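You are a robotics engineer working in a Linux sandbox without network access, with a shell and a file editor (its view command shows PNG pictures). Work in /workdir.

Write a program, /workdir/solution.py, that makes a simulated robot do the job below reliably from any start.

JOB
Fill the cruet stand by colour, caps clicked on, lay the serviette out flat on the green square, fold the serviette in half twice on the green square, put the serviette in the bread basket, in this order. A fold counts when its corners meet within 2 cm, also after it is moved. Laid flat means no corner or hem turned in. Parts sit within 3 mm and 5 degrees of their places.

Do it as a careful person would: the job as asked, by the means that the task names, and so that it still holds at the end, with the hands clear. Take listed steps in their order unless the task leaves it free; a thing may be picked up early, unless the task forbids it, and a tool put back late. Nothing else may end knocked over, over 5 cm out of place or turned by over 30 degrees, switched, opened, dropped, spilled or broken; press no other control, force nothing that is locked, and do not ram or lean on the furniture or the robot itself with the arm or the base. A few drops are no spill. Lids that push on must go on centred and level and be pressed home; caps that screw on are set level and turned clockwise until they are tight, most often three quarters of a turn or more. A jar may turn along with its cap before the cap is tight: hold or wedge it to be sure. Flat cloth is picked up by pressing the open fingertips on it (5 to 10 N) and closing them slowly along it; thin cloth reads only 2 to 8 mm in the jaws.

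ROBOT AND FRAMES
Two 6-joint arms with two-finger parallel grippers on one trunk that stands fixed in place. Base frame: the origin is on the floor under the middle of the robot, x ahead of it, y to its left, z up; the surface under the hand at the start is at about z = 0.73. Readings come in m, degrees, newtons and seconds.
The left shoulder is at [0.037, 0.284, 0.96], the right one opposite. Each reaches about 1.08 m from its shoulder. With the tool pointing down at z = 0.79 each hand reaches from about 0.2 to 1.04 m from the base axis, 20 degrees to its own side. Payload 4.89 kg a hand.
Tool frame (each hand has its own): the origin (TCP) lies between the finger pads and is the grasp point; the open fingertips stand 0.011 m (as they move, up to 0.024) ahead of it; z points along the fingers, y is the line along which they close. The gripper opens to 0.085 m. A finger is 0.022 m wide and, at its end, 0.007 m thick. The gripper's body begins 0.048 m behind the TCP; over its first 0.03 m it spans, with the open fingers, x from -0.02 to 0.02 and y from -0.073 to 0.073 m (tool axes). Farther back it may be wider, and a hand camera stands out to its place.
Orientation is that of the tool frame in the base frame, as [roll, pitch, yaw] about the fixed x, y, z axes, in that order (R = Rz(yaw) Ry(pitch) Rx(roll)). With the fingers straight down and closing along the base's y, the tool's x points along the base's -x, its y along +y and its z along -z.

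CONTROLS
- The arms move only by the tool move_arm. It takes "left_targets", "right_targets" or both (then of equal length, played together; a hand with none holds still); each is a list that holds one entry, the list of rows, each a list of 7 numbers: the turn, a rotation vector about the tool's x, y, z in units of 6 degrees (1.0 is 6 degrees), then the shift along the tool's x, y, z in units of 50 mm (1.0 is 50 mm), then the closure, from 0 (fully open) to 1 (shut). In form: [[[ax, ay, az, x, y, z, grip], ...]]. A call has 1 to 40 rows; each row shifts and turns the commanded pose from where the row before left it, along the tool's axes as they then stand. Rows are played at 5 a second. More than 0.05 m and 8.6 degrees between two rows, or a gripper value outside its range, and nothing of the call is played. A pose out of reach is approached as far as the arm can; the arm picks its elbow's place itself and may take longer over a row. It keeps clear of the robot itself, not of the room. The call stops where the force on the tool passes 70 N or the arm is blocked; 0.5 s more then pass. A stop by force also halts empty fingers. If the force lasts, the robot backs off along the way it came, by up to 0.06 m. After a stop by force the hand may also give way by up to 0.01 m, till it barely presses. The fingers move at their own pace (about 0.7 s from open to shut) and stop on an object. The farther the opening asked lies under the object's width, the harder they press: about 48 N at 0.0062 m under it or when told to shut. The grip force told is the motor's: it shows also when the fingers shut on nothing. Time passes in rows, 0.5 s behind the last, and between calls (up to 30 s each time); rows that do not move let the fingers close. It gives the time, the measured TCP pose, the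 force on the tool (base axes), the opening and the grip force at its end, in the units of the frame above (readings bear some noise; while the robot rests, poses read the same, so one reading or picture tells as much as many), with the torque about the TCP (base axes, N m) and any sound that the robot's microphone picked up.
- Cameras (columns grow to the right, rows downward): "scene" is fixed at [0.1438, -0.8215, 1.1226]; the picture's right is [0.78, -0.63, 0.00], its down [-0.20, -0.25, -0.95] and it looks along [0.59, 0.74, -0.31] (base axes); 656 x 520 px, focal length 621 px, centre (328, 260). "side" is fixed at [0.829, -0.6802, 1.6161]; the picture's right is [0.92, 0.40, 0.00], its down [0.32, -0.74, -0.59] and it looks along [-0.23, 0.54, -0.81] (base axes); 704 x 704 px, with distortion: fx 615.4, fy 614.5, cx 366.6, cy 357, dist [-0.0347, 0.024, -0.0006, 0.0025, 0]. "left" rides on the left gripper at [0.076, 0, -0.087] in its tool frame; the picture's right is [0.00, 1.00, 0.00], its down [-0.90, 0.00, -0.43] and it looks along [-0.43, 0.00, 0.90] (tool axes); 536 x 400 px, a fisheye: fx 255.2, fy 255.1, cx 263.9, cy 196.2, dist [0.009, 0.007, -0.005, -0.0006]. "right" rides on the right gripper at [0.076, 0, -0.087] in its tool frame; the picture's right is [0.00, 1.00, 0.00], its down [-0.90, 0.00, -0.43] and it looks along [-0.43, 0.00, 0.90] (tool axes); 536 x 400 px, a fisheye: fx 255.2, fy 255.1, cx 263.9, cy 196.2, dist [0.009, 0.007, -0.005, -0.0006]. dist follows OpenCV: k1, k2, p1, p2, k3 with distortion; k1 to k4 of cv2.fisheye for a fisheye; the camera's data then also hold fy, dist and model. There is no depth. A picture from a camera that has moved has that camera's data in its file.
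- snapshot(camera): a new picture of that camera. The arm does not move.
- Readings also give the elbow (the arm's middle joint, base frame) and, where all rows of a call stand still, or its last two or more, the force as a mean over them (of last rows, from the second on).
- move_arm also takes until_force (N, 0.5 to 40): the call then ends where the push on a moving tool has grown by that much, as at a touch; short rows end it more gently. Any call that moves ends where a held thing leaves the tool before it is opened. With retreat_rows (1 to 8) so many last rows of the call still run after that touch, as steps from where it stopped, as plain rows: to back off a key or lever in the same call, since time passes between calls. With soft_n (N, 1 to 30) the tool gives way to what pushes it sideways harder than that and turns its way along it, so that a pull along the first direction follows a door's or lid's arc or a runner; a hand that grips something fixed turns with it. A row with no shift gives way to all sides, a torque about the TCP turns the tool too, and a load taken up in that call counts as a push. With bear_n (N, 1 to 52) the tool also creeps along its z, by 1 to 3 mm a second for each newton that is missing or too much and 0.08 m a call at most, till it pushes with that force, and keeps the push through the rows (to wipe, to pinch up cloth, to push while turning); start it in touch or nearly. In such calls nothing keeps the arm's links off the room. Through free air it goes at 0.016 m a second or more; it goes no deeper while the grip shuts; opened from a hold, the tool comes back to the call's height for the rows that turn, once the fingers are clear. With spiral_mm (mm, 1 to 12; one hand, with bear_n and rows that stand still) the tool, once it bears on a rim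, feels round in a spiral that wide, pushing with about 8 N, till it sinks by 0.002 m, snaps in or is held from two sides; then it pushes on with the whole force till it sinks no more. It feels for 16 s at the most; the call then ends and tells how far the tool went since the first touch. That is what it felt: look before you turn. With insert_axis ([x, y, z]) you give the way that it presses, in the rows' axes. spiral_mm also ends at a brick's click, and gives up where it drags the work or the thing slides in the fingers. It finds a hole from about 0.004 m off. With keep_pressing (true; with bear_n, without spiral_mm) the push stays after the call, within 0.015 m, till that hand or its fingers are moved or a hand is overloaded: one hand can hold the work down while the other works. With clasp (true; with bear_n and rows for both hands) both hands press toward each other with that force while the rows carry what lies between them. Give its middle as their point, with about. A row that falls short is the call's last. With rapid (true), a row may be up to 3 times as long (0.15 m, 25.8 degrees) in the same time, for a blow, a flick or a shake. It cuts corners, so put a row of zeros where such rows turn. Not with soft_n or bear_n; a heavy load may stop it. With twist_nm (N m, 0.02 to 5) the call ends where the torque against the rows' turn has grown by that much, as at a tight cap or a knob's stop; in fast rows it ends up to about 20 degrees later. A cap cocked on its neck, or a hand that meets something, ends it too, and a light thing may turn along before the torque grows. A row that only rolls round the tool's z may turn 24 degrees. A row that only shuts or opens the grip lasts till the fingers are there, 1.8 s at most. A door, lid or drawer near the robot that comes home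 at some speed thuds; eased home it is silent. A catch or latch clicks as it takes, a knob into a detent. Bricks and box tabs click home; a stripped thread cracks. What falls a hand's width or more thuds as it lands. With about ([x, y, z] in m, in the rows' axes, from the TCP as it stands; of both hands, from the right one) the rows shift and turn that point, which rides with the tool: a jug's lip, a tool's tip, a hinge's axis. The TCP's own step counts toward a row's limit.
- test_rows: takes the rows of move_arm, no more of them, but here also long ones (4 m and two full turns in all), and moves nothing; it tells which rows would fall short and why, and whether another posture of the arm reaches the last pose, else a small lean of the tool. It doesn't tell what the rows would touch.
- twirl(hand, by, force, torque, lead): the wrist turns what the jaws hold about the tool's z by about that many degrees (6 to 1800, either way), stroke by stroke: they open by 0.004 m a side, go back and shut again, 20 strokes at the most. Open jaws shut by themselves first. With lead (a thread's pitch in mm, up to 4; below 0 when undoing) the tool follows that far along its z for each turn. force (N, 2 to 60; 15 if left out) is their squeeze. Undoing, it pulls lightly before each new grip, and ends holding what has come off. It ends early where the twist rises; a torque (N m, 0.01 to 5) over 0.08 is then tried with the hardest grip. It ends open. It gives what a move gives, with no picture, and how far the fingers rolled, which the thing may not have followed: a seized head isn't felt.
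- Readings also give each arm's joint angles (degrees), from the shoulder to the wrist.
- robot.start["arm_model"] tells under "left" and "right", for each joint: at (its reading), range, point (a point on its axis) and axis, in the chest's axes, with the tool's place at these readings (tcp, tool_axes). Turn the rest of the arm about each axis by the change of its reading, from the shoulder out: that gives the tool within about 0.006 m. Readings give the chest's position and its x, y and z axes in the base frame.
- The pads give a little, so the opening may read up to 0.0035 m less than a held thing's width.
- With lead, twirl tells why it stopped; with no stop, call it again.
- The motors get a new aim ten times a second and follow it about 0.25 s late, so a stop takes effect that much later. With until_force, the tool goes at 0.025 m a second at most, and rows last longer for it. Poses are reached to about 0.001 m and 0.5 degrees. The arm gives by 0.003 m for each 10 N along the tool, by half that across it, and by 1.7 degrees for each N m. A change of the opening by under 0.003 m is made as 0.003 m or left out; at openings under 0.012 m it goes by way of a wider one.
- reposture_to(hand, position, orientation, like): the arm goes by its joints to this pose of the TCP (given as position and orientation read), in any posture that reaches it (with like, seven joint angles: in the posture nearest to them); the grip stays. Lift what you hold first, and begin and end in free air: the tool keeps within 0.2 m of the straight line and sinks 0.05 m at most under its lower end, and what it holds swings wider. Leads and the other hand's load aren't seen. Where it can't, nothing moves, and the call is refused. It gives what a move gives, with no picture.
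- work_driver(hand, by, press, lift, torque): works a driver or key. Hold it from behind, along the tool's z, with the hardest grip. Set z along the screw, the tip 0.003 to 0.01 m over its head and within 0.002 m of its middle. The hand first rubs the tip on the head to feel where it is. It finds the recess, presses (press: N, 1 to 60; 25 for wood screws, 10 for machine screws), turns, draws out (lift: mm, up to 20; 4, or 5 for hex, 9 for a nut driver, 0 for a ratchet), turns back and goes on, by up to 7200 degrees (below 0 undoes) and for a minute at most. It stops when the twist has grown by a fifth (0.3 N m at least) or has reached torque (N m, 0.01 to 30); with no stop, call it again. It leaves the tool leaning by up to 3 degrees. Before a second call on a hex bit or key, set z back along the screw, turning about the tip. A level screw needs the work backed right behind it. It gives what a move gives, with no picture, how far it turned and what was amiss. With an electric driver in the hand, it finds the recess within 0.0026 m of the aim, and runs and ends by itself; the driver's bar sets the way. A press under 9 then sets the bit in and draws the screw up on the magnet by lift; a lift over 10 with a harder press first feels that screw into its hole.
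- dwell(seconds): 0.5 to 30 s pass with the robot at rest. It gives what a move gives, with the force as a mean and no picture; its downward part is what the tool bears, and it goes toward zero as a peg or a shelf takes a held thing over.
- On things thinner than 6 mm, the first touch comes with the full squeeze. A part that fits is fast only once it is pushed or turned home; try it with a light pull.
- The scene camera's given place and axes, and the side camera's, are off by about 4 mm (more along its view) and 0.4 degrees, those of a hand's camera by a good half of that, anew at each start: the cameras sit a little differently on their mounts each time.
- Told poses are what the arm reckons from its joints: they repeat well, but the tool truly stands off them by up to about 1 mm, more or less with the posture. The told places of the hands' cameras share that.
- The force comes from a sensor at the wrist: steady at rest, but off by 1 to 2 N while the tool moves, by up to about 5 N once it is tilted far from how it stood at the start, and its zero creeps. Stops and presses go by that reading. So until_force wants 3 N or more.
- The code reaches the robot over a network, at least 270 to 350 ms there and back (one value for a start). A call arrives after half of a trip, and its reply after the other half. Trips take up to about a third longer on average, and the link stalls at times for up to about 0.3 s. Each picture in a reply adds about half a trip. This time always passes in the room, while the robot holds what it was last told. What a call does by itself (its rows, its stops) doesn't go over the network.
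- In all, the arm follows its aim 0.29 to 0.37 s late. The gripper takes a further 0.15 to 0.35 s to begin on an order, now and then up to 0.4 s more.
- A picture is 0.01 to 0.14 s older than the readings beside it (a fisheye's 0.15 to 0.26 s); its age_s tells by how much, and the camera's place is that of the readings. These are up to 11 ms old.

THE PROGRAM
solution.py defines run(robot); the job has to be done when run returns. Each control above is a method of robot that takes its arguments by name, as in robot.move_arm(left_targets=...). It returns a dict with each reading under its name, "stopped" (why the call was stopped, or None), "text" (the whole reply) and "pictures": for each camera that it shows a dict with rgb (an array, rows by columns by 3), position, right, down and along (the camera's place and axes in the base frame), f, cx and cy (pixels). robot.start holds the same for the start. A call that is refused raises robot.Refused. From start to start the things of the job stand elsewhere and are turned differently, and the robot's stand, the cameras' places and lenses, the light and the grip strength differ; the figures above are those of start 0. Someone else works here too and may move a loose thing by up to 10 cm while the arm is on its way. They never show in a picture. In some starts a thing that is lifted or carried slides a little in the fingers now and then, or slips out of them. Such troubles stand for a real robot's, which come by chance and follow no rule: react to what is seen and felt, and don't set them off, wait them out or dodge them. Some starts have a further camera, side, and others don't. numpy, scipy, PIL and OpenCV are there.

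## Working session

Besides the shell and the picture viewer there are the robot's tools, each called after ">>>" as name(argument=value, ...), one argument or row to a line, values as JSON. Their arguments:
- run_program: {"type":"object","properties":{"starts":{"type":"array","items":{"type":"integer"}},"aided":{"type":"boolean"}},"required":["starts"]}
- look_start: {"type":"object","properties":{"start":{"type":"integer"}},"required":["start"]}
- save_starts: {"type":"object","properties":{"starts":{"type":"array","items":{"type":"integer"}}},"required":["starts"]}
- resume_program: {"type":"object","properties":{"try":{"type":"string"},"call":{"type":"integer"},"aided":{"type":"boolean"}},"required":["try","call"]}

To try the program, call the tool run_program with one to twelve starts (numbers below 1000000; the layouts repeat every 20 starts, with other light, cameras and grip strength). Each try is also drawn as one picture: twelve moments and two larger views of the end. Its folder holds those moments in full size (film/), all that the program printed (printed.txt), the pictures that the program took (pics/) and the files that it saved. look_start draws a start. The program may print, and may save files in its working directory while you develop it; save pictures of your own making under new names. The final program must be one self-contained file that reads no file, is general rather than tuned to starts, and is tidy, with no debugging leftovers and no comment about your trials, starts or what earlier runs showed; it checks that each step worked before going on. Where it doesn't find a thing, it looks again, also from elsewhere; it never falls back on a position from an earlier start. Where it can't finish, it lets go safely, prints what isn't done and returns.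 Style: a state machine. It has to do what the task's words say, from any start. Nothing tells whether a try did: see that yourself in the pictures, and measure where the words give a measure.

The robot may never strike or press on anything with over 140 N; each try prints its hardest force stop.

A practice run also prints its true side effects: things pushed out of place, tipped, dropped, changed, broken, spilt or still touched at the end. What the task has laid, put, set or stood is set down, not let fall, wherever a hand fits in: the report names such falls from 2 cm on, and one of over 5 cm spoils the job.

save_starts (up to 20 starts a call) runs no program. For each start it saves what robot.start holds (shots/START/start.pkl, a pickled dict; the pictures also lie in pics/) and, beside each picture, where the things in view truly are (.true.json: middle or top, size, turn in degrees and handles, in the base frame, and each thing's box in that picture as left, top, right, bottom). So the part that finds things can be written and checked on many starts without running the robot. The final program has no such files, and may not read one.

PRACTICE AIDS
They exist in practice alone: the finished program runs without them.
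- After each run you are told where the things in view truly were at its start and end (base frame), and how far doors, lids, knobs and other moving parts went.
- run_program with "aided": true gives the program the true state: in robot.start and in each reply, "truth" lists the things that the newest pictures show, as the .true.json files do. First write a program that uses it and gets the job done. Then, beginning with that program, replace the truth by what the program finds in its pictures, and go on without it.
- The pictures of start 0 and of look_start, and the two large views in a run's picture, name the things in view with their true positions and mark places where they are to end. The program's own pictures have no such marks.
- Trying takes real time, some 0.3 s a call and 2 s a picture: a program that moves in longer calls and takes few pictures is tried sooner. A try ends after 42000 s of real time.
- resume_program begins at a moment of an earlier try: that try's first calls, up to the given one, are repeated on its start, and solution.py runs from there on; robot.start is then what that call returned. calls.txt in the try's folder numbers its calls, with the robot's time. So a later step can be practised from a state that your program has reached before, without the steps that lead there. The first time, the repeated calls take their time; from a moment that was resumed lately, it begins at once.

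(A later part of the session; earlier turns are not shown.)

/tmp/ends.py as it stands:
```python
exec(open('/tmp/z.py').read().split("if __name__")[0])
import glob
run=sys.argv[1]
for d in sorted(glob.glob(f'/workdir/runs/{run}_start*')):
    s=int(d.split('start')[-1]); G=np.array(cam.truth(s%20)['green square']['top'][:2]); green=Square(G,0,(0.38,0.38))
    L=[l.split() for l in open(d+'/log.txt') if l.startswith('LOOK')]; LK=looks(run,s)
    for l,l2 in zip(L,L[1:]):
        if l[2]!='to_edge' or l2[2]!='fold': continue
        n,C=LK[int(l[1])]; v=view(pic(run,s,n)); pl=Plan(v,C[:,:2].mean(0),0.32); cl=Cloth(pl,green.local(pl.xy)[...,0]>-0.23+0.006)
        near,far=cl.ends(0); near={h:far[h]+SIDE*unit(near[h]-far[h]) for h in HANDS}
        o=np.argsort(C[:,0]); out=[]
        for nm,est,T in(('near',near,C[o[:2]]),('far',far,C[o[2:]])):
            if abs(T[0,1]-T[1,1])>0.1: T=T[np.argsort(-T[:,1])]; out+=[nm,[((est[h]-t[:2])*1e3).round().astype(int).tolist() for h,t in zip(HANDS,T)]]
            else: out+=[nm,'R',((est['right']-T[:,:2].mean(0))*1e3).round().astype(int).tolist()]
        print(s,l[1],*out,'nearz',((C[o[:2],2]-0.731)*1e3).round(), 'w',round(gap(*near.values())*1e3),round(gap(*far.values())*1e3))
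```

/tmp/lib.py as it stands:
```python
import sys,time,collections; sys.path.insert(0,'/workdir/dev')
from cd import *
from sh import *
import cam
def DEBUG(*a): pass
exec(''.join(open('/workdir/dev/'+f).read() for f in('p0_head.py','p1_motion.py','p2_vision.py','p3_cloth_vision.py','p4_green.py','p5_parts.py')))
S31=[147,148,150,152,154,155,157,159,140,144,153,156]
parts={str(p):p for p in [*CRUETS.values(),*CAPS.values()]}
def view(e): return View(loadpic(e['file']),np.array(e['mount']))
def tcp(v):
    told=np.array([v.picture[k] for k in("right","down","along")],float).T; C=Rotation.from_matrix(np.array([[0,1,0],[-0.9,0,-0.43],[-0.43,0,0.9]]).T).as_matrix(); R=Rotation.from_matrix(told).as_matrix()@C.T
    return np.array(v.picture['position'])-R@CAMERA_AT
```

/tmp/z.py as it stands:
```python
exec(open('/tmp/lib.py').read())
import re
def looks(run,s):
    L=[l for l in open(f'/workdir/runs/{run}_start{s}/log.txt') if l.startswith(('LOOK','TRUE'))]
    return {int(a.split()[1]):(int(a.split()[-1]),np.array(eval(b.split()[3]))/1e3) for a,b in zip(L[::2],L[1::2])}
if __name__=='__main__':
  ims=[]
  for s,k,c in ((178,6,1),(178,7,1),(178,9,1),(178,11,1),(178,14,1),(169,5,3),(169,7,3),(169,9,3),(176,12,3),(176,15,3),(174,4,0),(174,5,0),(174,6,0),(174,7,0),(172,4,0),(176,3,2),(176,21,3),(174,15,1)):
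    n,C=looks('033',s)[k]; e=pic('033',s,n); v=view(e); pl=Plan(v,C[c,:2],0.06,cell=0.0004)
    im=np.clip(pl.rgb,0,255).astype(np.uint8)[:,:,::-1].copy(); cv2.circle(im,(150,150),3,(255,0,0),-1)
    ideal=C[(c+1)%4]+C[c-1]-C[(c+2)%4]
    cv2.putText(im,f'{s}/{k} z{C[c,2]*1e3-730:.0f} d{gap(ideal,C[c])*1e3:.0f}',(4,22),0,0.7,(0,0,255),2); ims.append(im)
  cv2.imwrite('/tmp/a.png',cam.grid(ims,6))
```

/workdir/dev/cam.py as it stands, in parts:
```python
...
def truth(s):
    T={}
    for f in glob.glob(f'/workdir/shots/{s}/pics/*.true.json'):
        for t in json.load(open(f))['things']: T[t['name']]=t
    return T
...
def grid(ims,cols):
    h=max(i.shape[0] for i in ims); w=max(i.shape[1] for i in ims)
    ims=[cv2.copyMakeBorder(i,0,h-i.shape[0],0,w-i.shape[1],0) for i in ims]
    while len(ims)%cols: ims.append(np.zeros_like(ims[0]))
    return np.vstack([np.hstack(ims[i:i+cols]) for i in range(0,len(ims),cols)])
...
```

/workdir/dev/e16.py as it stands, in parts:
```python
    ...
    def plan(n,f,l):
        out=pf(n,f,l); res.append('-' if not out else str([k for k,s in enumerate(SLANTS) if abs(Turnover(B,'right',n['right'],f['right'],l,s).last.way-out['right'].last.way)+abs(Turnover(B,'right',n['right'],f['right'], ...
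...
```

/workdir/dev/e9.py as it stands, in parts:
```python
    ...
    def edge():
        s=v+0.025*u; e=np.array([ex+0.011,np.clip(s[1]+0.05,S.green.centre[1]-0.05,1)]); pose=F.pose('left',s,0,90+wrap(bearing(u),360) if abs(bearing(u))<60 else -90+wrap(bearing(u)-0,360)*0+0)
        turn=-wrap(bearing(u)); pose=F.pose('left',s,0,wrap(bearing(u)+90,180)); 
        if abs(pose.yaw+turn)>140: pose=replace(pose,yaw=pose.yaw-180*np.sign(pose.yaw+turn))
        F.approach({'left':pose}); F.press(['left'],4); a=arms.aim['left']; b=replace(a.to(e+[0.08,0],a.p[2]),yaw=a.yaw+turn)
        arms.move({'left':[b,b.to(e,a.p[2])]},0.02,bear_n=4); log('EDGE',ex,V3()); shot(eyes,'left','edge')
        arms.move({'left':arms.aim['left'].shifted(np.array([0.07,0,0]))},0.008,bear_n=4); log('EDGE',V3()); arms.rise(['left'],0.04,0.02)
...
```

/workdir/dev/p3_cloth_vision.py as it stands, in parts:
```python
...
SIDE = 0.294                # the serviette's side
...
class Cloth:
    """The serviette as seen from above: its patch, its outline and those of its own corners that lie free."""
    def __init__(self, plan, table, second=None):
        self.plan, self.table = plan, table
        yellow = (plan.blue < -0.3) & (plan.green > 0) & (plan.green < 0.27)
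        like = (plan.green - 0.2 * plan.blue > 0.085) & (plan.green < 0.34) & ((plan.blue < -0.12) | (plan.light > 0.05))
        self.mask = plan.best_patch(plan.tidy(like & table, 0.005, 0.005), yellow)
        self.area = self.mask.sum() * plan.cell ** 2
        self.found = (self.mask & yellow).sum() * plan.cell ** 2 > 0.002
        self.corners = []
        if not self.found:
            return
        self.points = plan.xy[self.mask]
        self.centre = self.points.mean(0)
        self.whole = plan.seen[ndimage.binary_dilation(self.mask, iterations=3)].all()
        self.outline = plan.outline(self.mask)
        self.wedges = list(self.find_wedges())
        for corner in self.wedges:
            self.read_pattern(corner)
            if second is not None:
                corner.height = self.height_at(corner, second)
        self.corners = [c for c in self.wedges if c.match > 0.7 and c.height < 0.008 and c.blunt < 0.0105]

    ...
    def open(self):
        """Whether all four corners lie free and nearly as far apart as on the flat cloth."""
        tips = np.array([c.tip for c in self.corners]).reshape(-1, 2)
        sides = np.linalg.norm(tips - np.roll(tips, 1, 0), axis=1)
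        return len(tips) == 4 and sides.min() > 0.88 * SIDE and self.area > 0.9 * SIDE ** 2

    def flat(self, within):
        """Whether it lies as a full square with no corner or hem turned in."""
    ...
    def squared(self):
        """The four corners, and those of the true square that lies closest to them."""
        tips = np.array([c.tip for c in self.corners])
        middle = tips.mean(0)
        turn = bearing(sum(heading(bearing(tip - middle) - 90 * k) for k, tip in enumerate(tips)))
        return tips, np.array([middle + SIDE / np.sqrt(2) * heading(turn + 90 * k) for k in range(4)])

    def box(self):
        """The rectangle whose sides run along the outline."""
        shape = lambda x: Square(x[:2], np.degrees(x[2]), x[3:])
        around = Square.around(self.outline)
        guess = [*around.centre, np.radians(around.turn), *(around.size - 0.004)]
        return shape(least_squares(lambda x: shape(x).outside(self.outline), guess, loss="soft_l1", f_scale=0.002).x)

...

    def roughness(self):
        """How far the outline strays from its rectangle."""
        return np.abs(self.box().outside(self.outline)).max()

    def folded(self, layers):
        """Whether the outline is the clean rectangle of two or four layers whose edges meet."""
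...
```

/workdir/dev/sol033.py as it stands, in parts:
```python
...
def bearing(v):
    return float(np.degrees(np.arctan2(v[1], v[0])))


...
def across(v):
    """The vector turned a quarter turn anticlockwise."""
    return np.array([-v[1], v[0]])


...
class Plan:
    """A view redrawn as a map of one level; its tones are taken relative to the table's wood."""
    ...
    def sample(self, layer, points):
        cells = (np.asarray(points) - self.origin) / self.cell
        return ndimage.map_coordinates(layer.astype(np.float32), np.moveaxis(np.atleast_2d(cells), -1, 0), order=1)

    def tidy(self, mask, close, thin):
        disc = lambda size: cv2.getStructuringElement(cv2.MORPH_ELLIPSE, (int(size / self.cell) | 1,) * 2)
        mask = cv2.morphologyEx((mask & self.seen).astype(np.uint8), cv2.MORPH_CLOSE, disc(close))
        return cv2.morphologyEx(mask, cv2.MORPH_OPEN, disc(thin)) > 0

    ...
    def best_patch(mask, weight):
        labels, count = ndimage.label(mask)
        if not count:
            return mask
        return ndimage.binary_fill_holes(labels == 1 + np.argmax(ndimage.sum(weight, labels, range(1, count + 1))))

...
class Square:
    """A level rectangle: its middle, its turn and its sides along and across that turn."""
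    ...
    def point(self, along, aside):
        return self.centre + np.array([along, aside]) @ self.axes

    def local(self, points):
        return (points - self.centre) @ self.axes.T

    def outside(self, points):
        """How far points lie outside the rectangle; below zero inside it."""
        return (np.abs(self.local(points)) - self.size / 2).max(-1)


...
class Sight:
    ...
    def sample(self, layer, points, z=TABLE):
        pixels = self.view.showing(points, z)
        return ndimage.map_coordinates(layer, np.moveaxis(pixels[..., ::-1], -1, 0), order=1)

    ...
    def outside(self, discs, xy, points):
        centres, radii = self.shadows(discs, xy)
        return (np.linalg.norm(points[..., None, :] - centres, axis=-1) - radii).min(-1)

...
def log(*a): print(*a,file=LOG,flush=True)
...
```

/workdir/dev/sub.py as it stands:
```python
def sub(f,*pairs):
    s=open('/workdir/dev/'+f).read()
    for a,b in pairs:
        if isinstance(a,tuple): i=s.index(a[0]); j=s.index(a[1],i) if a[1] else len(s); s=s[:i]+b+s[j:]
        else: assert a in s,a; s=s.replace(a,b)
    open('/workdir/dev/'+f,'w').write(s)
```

View /tmp/a.png

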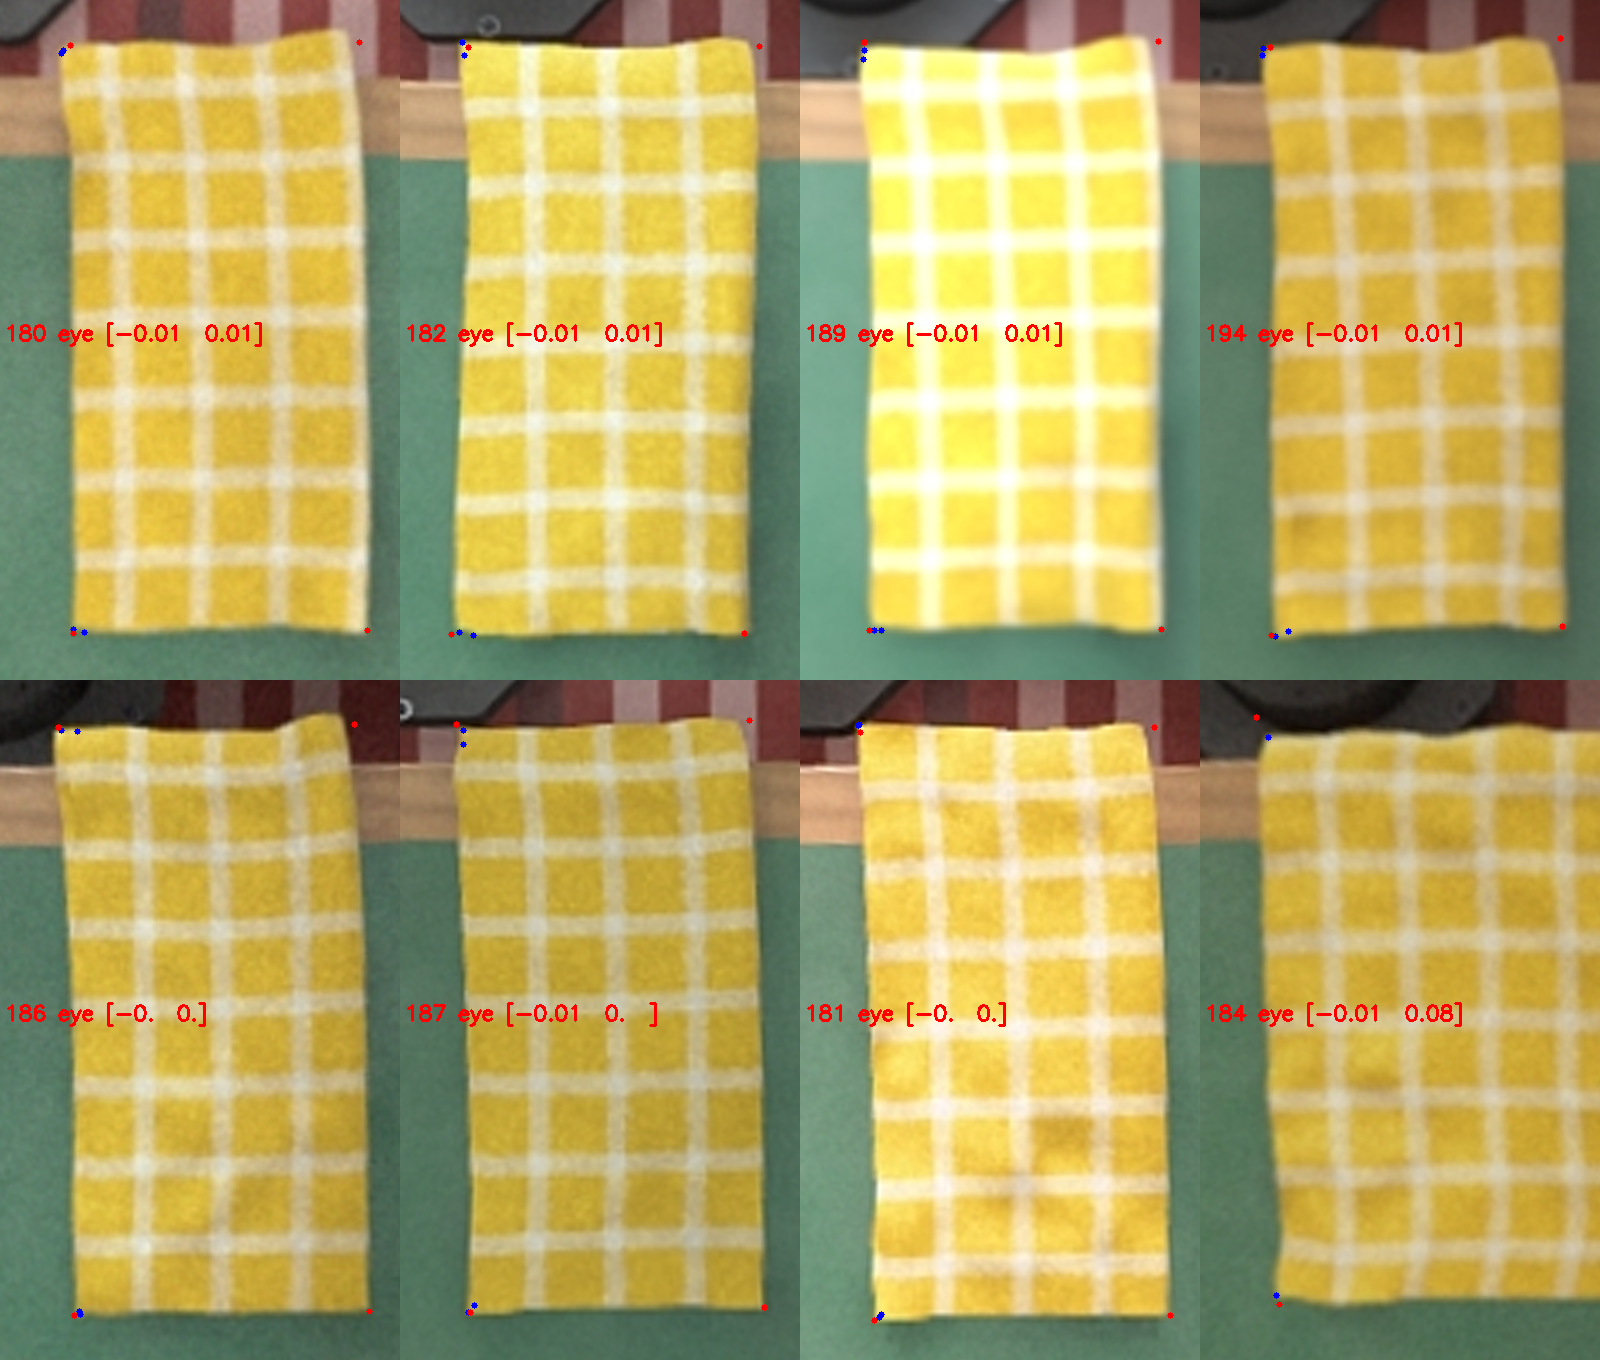

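```bash
cd /workdir; python3 - <<'E'
import sys; sys.path.insert(0,'dev')
from sub import sub
sub('p3_cloth_vision.py',
("        self.mask = plan.best_patch(plan.tidy(like & table, 0.005, 0.005), yellow)\n","        self.like, self.mask = like, plan.best_patch(plan.tidy(like & table, 0.005, 0.005), yellow)\n"),
("    def roughness(self):",'''    def side_shift(self, spot, out):
        """How far beyond a spot the cloth's side lies, also where it hangs over the table's edge."""
        steps, rows = np.arange(-0.014, 0.0141, 0.0005), np.linspace(-0.006, 0.006, 7)
        share = self.plan.sample(self.like, spot + steps[:, None, None] * out + rows[:, None] * across(out)).mean()
        return (share - 0.5) * np.ptp(steps) if 0.1 < share < 0.9 else 0.0

    def roughness(self):'''))
E
sed -e 's/^        o=np.argsort(C\[:,0\]); out=\[\]/        for h in HANDS:\n            o=np.array([0,SIGN[h]*1.0]); near[h]=near[h]+o*cl.side_shift(np.array([G[0]-0.23-0.01,near[h][1]]),o); far[h]=far[h]+o*cl.side_shift(far[h]-[0.012,0],o)\n        o=np.argsort(C[:,0]); out=[]/' /tmp/ends.py > /tmp/ends2.py; python3 /tmp/ends2.py 045 | sort -k4,4 -s
cat > /tmp/m.py <<'E'
exec(open('/tmp/z.py').read().split("if __name__")[0])
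ims=[]; run=sys.argv[1]
for a in sys.argv[2:]:
    s,k=map(int,a.split('/')); G=np.array(cam.truth(s%20)['green square']['top'][:2]); green=Square(G,0,(0.38,0.38))
    n,C=looks(run,s)[k]; v=view(pic(run,s,n)); pl=Plan(v,C[:,:2].mean(0),0.25); cl=Cloth(pl,green.local(pl.xy)[...,0]>-0.23+0.006)
    im=np.clip(pl.rgb,0,255).astype(np.uint8)[:,:,::-1].copy(); px=lambda q:tuple(map(int,((np.asarray(q)[:2]-pl.origin)/pl.cell)[::-1].round()))
    for q in cl.outline: im[px(q)[::-1]]=(0,0,255)
    for q in C: cv2.circle(im,px(q),2,(255,0,0),-1)
    cv2.putText(im,a,(4,20),0,0.7,(0,0,255),2); ims.append(im)
cv2.imwrite('/tmp/a.png',cam.grid(ims,min(len(ims),4)))
E
python3 /tmp/m.py 045 196/19 183/11 184/14 184/12
```

```text
180 12 near R [-2, 3] far R [1, -4] nearz [-5. -4.] w 141 148
181 21 near R [3, -1] far R [4, -4] nearz [2. 3.] w 145 148
182 13 near R [0, -1] far R [1, -7] nearz [-1. -6.] w 146 147
183 8 near R [-1, -1] far R [4, -2] nearz [-2. -7.] w 144 150
184 16 near R [0, -3] far R [8, -6] nearz [-3. -3.] w 145 144
185 8 near R [-1, -1] far R [1, -3] nearz [-5. -9.] w 143 149
186 7 near R [0, -8] far R [1, -3] nearz [-6. -4.] w 147 148
187 11 near R [-4, 1] far R [3, -3] nearz [ -4. -11.] w 140 149
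189 11 near R [-4, 0] far R [0, -5] nearz [-7. -9.] w 144 148
192 11 near R [-2, -1] far R [1, -1] nearz [-2. -1.] w 143 148
194 13 near R [-1, 1] far R [2, -6] nearz [-4. -7.] w 144 146
189 8 near [[-1, -1], [-6, 5]] far [[-1, 1], [0, 0]] nearz [ -3. -10.] w 286 291
194 10 near [[-1, -1], [1, 4]] far [[4, 1], [1, -2]] nearz [ -3. -10.] w 287 294
184 13 near [[-12, 1], [-6, 6]] far [[-3, 7], [6, -2]] nearz [-13. -12.] w 286 287
182 8 near [[-4, -5], [-6, 4]] far [[1, 2], [-2, -4]] nearz [ -9. -13.] w 285 289
181 18 near [[-7, -1], [-2, -1]] far [[3, 1], [1, -5]] nearz [ -7. -16.] w 283 297
183 5 near [[-8, -5], [-1, 1]] far [[1, 4], [-1, -4]] nearz [ -9. -14.] w 287 289
185 5 near [[-8, 2], [0, 3]] far [[1, 0], [1, -4]] nearz [ -7. -15.] w 286 294
186 4 near [[-8, -8], [-3, -4]] far [[0, -1], [-1, 0]] nearz [ -3. -14.] w 284 291
192 8 near [[-8, -9], [-4, 6]] far [[0, 1], [-1, -4]] nearz [ -7. -15.] w 280 291
196 17 near [[-8, -6], [-3, 0]] far [[0, 2], [0, -3]] nearz [ -6. -14.] w 284 294
187 8 near [[0, -4], [-6, 7]] far [[-2, 0], [2, -5]] nearz [ -8. -14.] w 279 290
180 9 near [[3, 0], [-9, 6]] far [[1, 4], [1, -2]] nearz [ -5. -16.] w 276 296
```

View /tmp/a.png

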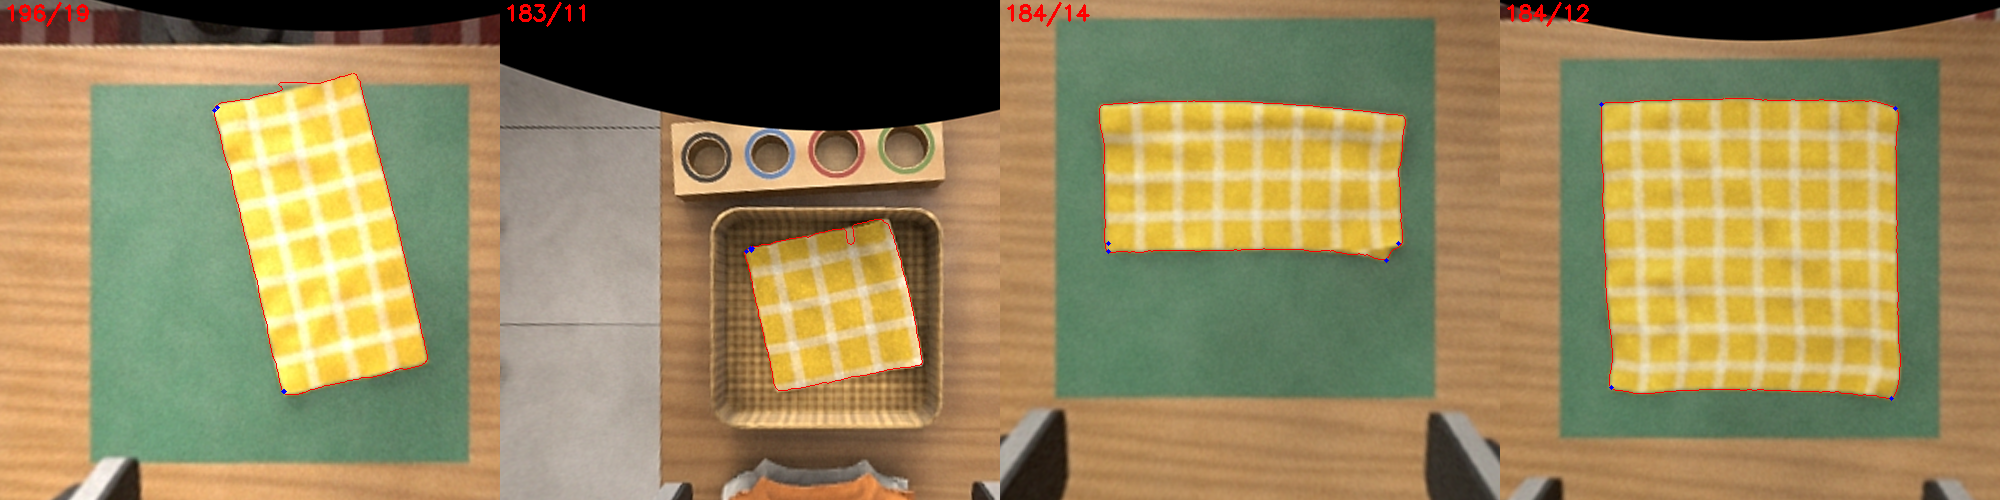

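```bash
cd /workdir; python3 - <<'E'
import sys; sys.path.insert(0,'dev')
from sub import sub
sub('p3_cloth_vision.py',
("        self.like, self.mask = like, plan.best_patch(plan.tidy(like & table, 0.005, 0.005), yellow)\n","        self.mask = plan.best_patch(plan.tidy(plan.tidy(like & table, 0.002, 0.004), 0.009, 0.005), yellow)\n"),
(("    def side_shift(","    def roughness("),""))
E
cat > /tmp/reg.py <<'E'
exec(open('/tmp/z.py').read().split("if __name__")[0])
import glob
for run in sys.argv[1:]:
  for d in sorted(glob.glob(f'/workdir/runs/{run}_start*')):
    s=int(d.split('start')[-1]); G=np.array(cam.truth(s%20)['green square']['top'][:2]); green=Square(G,0,(0.38,0.38))
    L=[l.split() for l in open(d+'/log.txt') if l.startswith('LOOK')]; LK=looks(run,s)
    for l in L:
        n,C=LK[int(l[1])]; v=view(pic(run,s,n)); pl=Plan(v,(C[:,:2].min(0)+C[:,:2].max(0))/2,0.32); cl=Cloth(pl,green.local(pl.xy)[...,0]>-0.23+0.006)
        if not cl.found: print(run,s,l[1],'NOT FOUND'); continue
        g=lambda k:l[l.index(k)+1]=='True'; A=[x for x in l if re.match(r'A\d',x)][0]; nc=int(l[l.index(A)+1])
        old=(nc,g('open'),g('flat'),g('f2'),g('f4')); new=(len(cl.corners),cl.open,cl.flat(0.008),cl.folded(2),cl.folded(4))
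        if old!=new: print('DIFF',run,s,l[1],l[2],old,tuple(map(int,new)))
        D=np.linalg.norm(C[:,None]-C[None],axis=-1)
        if l[2] in('fold','turn_ha','into_ba'):
            b=cl.box(); o=b.outside(cl.outline); notch=[np.linalg.norm(cl.outline-b.point(*sg*b.size/2),axis=1).min() for sg in itertools.product((1,-1),repeat=2)]
            mis=D.max() if D.max()<0.1 else np.sort(D,1)[:,1].max()
            print('F',2 if b.size.max()>0.2 else 4,l[2],round(mis*1e3),run,s,l[1],'size',(np.sort(b.size)*1e3).round(),'off',round(o.min()*1e3),round(o.max()*1e3),'notch',np.sort(np.array(notch)*1e3).round()[::-1])
        if cl.open and cl.flat(0.012):
            t,i=cl.squared(); sq=Square(i.mean(0),bearing(i[1]-i[0]),(SIDE,SIDE))
            print('Q',round(np.linalg.norm(t-i,axis=1).max()*1e3,1),round(sq.outside(cl.outline).min()*1e3,1),round(cl.area/SIDE**2,3),run,s,l[1],l[2],[round(D[k,k-1]*1e3) for k in range(4)],((C[:,2]-0.731)*1e3).round())
E
python3 /tmp/reg.py 033 045 > /tmp/reg.txt; grep -v "^[FQ] " /tmp/reg.txt; grep "^F " /tmp/reg.txt | sort -k2,2n -k4,4n | cut -c1-110; grep "^Q " /tmp/reg.txt | sort -k2,2n
```

```text
DIFF 033 169 12 tease (0, False, False, False, False) (1, 0, 0, 0, 0)
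DIFF 033 169 21 lift_an (1, False, False, False, False) (2, 0, 0, 0, 0)
DIFF 033 170 6 turn_ha (4, False, False, False, False) (4, 0, 0, 1, 0)
DIFF 033 171 4 lift_an (4, True, False, False, False) (3, 0, 0, 0, 0)
DIFF 033 172 1 pick (2, False, False, False, False) (1, 0, 0, 0, 0)
DIFF 033 172 21 tease (1, False, False, False, False) (0, 0, 0, 0, 0)
DIFF 033 173 1 pick (1, False, False, False, False) (2, 0, 0, 0, 0)
DIFF 033 173 10 to_edge (4, False, False, False, False) (3, 0, 0, 0, 0)
DIFF 033 174 17 shake_o (3, False, False, False, False) (2, 0, 0, 0, 0)
DIFF 033 176 22 peel (3, False, False, False, False) (4, 0, 0, 0, 0)
DIFF 033 179 8 lift_an (4, False, False, False, False) (4, 0, 0, 1, 0)
DIFF 033 179 22 into_ba (1, False, False, False, False) (1, 0, 0, 0, 1)
DIFF 045 181 2 tease (2, False, False, False, False) (1, 0, 0, 0, 0)
DIFF 045 181 15 strip (4, True, True, False, False) (3, 0, 0, 0, 0)
DIFF 045 182 5 square_ (3, False, False, False, False) (4, 1, 1, 0, 0)
DIFF 045 183 11 into_ba (1, False, False, False, False) (1, 0, 0, 0, 1)
DIFF 045 196 1 heap (2, False, False, False, False) (1, 0, 0, 0, 0)
DIFF 045 196 10 spin (4, False, False, False, False) (3, 0, 0, 0, 0)
F 2 fold 3 033 168 6 size [148. 297.] off -2 3 notch [3. 3. 2. 2.]
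F 2 turn_ha 3 033 168 7 size [149. 298.] off -3 2 notch [4. 3. 2. 2.]
F 2 turn_ha 3 045 185 7 size [148. 300.] off -2 2 notch [3. 3. 2. 1.]
F 2 fold 4 045 189 9 size [146. 296.] off -3 4 notch [4. 3. 3. 2.]
F 2 turn_ha 4 033 177 13 size [149. 298.] off -2 2 notch [3. 3. 2. 2.]
F 2 fold 5 045 180 10 size [148. 298.] off -2 4 notch [3. 2. 2. 2.]
F 2 fold 5 045 185 6 size [148. 298.] off -2 3 notch [3. 3. 1. 1.]
F 2 turn_ha 5 033 179 18 size [147. 298.] off -3 5 notch [3. 2. 2. 2.]
F 2 turn_ha 5 033 179 7 size [147. 300.] off -3 11 notch [5. 3. 3. 0.]
F 2 turn_ha 5 045 180 11 size [148. 298.] off -3 3 notch [4. 3. 3. 2.]
F 2 turn_ha 5 045 187 10 size [147. 298.] off -2 3 notch [3. 2. 2. 0.]
F 2 turn_ha 5 045 189 10 size [147. 298.] off -4 9 notch [4. 3. 3. 1.]
F 2 turn_ha 6 033 170 6 size [147. 298.] off -2 8 notch [3. 3. 3. 2.]
F 2 fold 7 033 179 6 size [147. 298.] off -3 3 notch [5. 4. 3. 0.]
F 2 fold 7 045 181 19 size [147. 296.] off -4 3 notch [4. 3. 1. 1.]
F 2 turn_ha 7 045 192 10 size [148. 298.] off -2 3 notch [3. 3. 3. 1.]
F 2 fold 8 033 170 5 size [147. 298.] off -3 3 notch [4. 3. 3. 1.]
F 2 fold 8 033 179 17 size [147. 297.] off -3 5 notch [3. 3. 2. 2.]
F 2 fold 8 045 192 9 size [148. 296.] off -5 3 notch [6. 3. 3. 1.]
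F 2 fold 8 045 194 11 size [147. 295.] off -2 5 notch [3. 2. 2. 1.]
F 2 turn_ha 8 033 175 9 size [148. 300.] off -2 4 notch [3. 3. 1. 0.]
F 2 turn_ha 8 045 181 20 size [147. 298.] off -3 3 notch [4. 3. 2. 1.]
F 2 turn_ha 8 045 196 19 size [149. 300.] off -3 11 notch [5. 3. 3. 3.]
F 2 fold 9 033 175 8 size [148. 299.] off -3 3 notch [4. 3. 1. 0.]
F 2 fold 9 033 177 12 size [148. 298.] off -3 2 notch [4. 2. 2. 1.]
F 2 fold 9 045 187 9 size [148. 297.] off -2 3 notch [3. 2. 2. 1.]
F 2 turn_ha 9 045 183 7 size [147. 298.] off -3 4 notch [3. 2. 2. 2.]
F 2 turn_ha 9 045 194 12 size [146. 297.] off -3 3 notch [3. 2. 2. 1.]
F 2 fold 11 045 182 9 size [147. 297.] off -4 4 notch [4. 3. 3. 3.]
F 2 fold 11 045 183 6 size [148. 297.] off -4 4 notch [5. 3. 2. 1.]
F 2 fold 11 045 196 18 size [149. 298.] off -6 4 notch [6. 3. 2. 2.]
F 2 turn_ha 11 033 171 8 size [148. 300.] off -3 3 notch [4. 3. 2. 0.]
F 2 turn_ha 11 033 173 9 size [145. 295.] off -5 5 notch [6. 3. 1. 0.]
F 2 turn_ha 11 045 182 10 size [146. 299.] off -4 5 notch [4. 3. 3. 3.]
F 2 fold 12 033 171 7 size [147. 299.] off -4 3 notch [5. 3. 2. 1.]
F 2 fold 12 033 173 8 size [144. 295.] off -5 4 notch [6. 4. 2. 0.]
F 2 fold 12 045 186 5 size [147. 296.] off -6 3 notch [7. 3. 3. 0.]
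F 2 turn_ha 12 045 186 6 size [147. 299.] off -2 4 notch [3. 3. 3. 1.]
F 2 turn_ha 13 033 170 14 size [147. 297.] off -4 6 notch [6. 5. 4. 1.]
F 2 fold 14 033 170 13 size [146. 295.] off -5 5 notch [6. 6. 3. 2.]
F 2 fold 23 045 184 14 size [147. 297.] off -8 6 notch [8. 7. 3. 3.]
F 2 turn_ha 23 045 184 15 size [146. 297.] off -6 7 notch [8. 6. 4. 2.]
F 2 into_ba 192 033 175 13 size [149. 245.] off -33 21 notch [45. 10.  5.  2.]
F 2 into_ba 244 033 170 18 size [145. 243.] off -39 26 notch [55. 21.  8.  3.]
F 2 into_ba 249 033 171 12 size [146. 231.] off -34 29 notch [48. 26.  4.  0.]
F 4 fold 7 045 183 9 size [148. 150.] off -2 2 notch [3. 2. 2. 1.]
F 4 fold 7 045 186 8 size [149. 150.] off -2 2 notch [4. 3. 2. 2.]
F 4 into_ba 7 045 183 11 size [148. 150.] off -6 3 notch [8. 4. 2. 1.]
F 4 into_ba 7 045 186 10 size [147. 150.] off -10 4 notch [14.  6.  3.  0.]
F 4 fold 8 045 181 22 size [149. 150.] off -2 3 notch [3. 2. 1. 1.]
F 4 fold 8 045 192 12 size [149. 150.] off -3 3 notch [4. 3. 2. 1.]
F 4 into_ba 8 045 192 14 size [153. 153.] off -4 3 notch [6. 4. 2. 1.]
F 4 fold 9 033 168 9 size [149. 150.] off -4 3 notch [5. 1. 1. 1.]
F 4 into_ba 9 033 168 11 size [150. 151.] off -5 4 notch [7. 3. 2. 1.]
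F 4 fold 10 045 187 12 size [148. 149.] off -2 3 notch [3. 1. 1. 1.]
F 4 into_ba 10 045 187 14 size [149. 149.] off -2 3 notch [3. 3. 1. 0.]
F 4 fold 11 045 185 9 size [144. 152.] off -3 6 notch [4. 4. 2. 2.]
F 4 fold 13 045 189 12 size [148. 150.] off -3 3 notch [4. 4. 4. 1.]
F 4 into_ba 13 033 179 22 size [152. 152.] off -8 3 notch [9. 8. 2. 1.]
F 4 fold 14 033 179 20 size [151. 152.] off -5 2 notch [6. 2. 2. 2.]
F 4 fold 15 033 177 15 size [150. 151.] off -6 3 notch [7. 2. 0. 0.]
F 4 fold 15 045 180 13 size [151. 153.] off -8 4 notch [9. 2. 2. 2.]
F 4 fold 17 045 194 14 size [149. 150.] off -3 4 notch [4. 4. 3. 0.]
F 4 fold 18 033 173 11 size [148. 152.] off -4 2 notch [5. 4. 3. 1.]
F 4 into_ba 18 033 173 13 size [150. 154.] off -6 3 notch [8. 3. 3. 1.]
F 4 into_ba 18 045 180 15 size [149. 150.] off -7 3 notch [9. 3. 2. 1.]
F 4 into_ba 18 045 185 11 size [145. 150.] off -11 4 notch [14.  6.  3.  3.]
F 4 into_ba 18 045 189 14 size [144. 147.] off -9 7 notch [12.  2.  2.  1.]
F 4 into_ba 18 045 194 16 size [149. 149.] off -9 6 notch [12.  3.  3.  2.]
F 4 fold 19 045 182 14 size [150. 150.] off -3 5 notch [5. 5. 4. 1.]
F 4 fold 20 033 171 10 size [153. 155.] off -9 3 notch [9. 4. 1. 1.]
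F 4 into_ba 20 045 182 16 size [150. 152.] off -5 6 notch [6. 5. 4. 2.]
F 4 fold 23 045 184 17 size [147. 150.] off -3 6 notch [4. 2. 2. 0.]
F 4 fold 24 033 170 16 size [149. 156.] off -8 4 notch [9. 4. 4. 1.]
F 4 fold 24 033 175 11 size [150. 158.] off -3 2 notch [4. 2. 2. 1.]
F 4 into_ba 24 045 184 19 size [150. 154.] off -4 7 notch [7. 5. 3. 1.]
F 4 into_ba 30 033 177 17 size [152. 153.] off -7 3 notch [8. 3. 2. 1.]
Q 2.0 -7.5 0.994 045 194 9 square_ [294, 291, 291, 287] [0. 0. 4. 0.]
Q 2.8 -5.2 0.989 045 192 5 strip [288, 291, 292, 290] [0. 0. 4. 0.]
Q 2.8 -6.8 0.995 045 181 17 square_ [291, 289, 291, 290] [3. 0. 3. 7.]
Q 2.9 -5.5 0.996 045 186 3 lift_an [293, 289, 290, 293] [0. 1. 0. 1.]
Q 3.0 -4.0 1.001 033 179 4 lift_an [293, 287, 290, 287] [0. 4. 0. 0.]
Q 3.1 -7.0 1.002 033 179 15 square_ [290, 296, 293, 292] [1. 0. 0. 7.]
Q 3.3 -5.4 1.007 033 171 5 square_ [292, 287, 292, 296] [0. 4. 0. 0.]
Q 3.6 -5.7 1.004 033 177 10 lift_an [289, 283, 290, 293] [ 2. 13.  5.  0.]
Q 3.7 -4.9 1.002 033 170 25 square_ [294, 288, 295, 295] [6. 1. 3. 0.]
Q 3.9 -5.0 0.999 033 170 3 lift_an [291, 289, 293, 294] [0. 0. 3. 0.]
Q 3.9 -6.9 1.001 045 185 4 square_ [293, 288, 290, 292] [0. 1. 0. 0.]
Q 4.0 -4.4 1.006 033 168 4 square_ [294, 291, 291, 297] [0. 0. 3. 0.]
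Q 4.6 -11.8 0.984 033 179 13 lift_an [291, 295, 286, 285] [1. 3. 0. 8.]
Q 4.6 -7.3 1.0 045 192 7 square_ [295, 296, 288, 287] [0. 0. 3. 0.]
Q 4.8 -5.9 0.988 045 180 7 strip [285, 293, 282, 292] [0. 4. 0. 0.]
Q 4.8 -7.6 1.009 045 196 16 square_ [293, 292, 285, 291] [0. 0. 0. 0.]
Q 4.9 -8.6 0.994 033 179 14 square_ [291, 295, 287, 291] [1. 3. 0. 7.]
Q 5.0 -9.9 0.99 045 192 6 square_ [282, 294, 292, 287] [0. 0. 2. 0.]
Q 5.1 -4.7 1.004 033 175 6 square_ [294, 292, 289, 291] [0. 3. 0. 1.]
Q 5.8 -5.2 1.002 045 180 8 square_ [290, 296, 284, 292] [0. 3. 0. 0.]
Q 5.8 -5.8 0.988 033 173 6 square_ [294, 291, 286, 285] [0. 0. 3. 1.]
Q 6.0 -9.3 0.985 045 189 6 strip [292, 288, 290, 286] [0. 0. 0. 0.]
Q 6.2 -4.7 1.006 045 187 7 square_ [297, 293, 289, 286] [2. 4. 2. 0.]
Q 6.5 -7.5 0.996 033 170 11 lift_an [294, 294, 286, 289] [0. 0. 5. 0.]
Q 6.7 -7.0 0.992 045 182 6 strip [293, 291, 286, 287] [0. 0. 0. 0.]
Q 6.8 -5.8 1.002 045 189 7 square_ [292, 293, 294, 287] [0. 0. 0. 0.]
Q 7.0 -7.5 0.994 045 182 5 square_ [294, 286, 286, 289] [0. 0. 0. 0.]
Q 7.4 -7.6 0.996 045 182 7 square_ [296, 288, 286, 291] [0. 0. 0. 0.]
Q 7.4 -8.8 0.983 033 175 5 tease [282, 281, 294, 290] [0. 3. 1. 1.]
Q 7.5 -7.3 1.009 045 183 4 square_ [291, 295, 296, 279] [0. 0. 5. 0.]
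Q 7.9 -8.1 0.991 045 184 12 square_ [294, 283, 280, 290] [0. 3. 0. 0.]
Q 8.7 -6.6 0.991 045 194 8 spin [286, 292, 291, 288] [0. 0. 7. 0.]
Q 9.6 -9.6 0.987 045 196 15 spin [290, 290, 290, 276] [0. 0. 0. 0.]
Q 10.2 -9.5 0.999 033 168 3 lift_an [292, 267, 294, 296] [0. 0. 3. 0.]
Q 11.1 -9.3 0.987 045 183 3 lift_an [265, 287, 294, 286] [0. 0. 3. 0.]
Q 11.7 -8.2 1.0 045 187 6 lift_an [295, 295, 291, 279] [3. 3. 2. 0.]
```

```bash
cd /workdir; ls; ls dev; wc -l dev/p*.py; cat dev/mk.sh
```

```text
__pycache__
dev
log.txt
pics
runs
shots
solution.py
start0
base.py
cam.py
cd.py
chk.sh
data.py
e1.py
e10.py
e11.py
e12.py
e13.py
e14.py
e15.py
e16.py
e17.py
e18.py
e19.py
e2.py
e20.py
e21.py
e22.py
e23.py
e24.py
e25.py
e26.py
e27.py
e28.py
e29.py
e3.py
e4.py
e5.py
e6.py
e7.py
e8.py
e9.py
fake.py
fake2.py
lab.py
lab2.py
lab3.py
lab4.py
lab5.py
lab6.py
lab7.py
looks.py
mk.sh
mk5.sh
mkmounts.py
mounts.py
mounts033.py
old2_p3.py
old2_p7.py
old3_p3.py
old_p1.py
old_p7.py
p0_head.py
p1_motion.py
p2_vision.py
p3_cloth_vision.py
p4_green.py
p5_parts.py
p5a_parts.py
p6_cruets.py
p7_033.py
p7_cloth.py
p7_old.py
p8_job.py
replay.py
res.py
res0.py
sh.py
show.py
signed.py
sol033.py
spy.py
sub.py
sumry.py
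t_corner.py
t_fold.py
v9.py
variants.py
    62 dev/p0_head.py
   196 dev/p1_motion.py
   138 dev/p2_vision.py
   203 dev/p3_cloth_vision.py
    84 dev/p4_green.py
   175 dev/p5_parts.py
    35 dev/p5a_parts.py
   328 dev/p6_cruets.py
   668 dev/p7_033.py
   740 dev/p7_cloth.py
   463 dev/p7_old.py
   170 dev/p8_job.py
  3262 total
#!/bin/bash
cd /workdir; cat dev/p0_head.py dev/p1_motion.py dev/p2_vision.py dev/p3_cloth_vision.py dev/p4_green.py dev/p5_parts.py dev/p6_cruets.py dev/p7_cloth.py dev/p8_job.py dev/spy.py "$@" > solution.py
```

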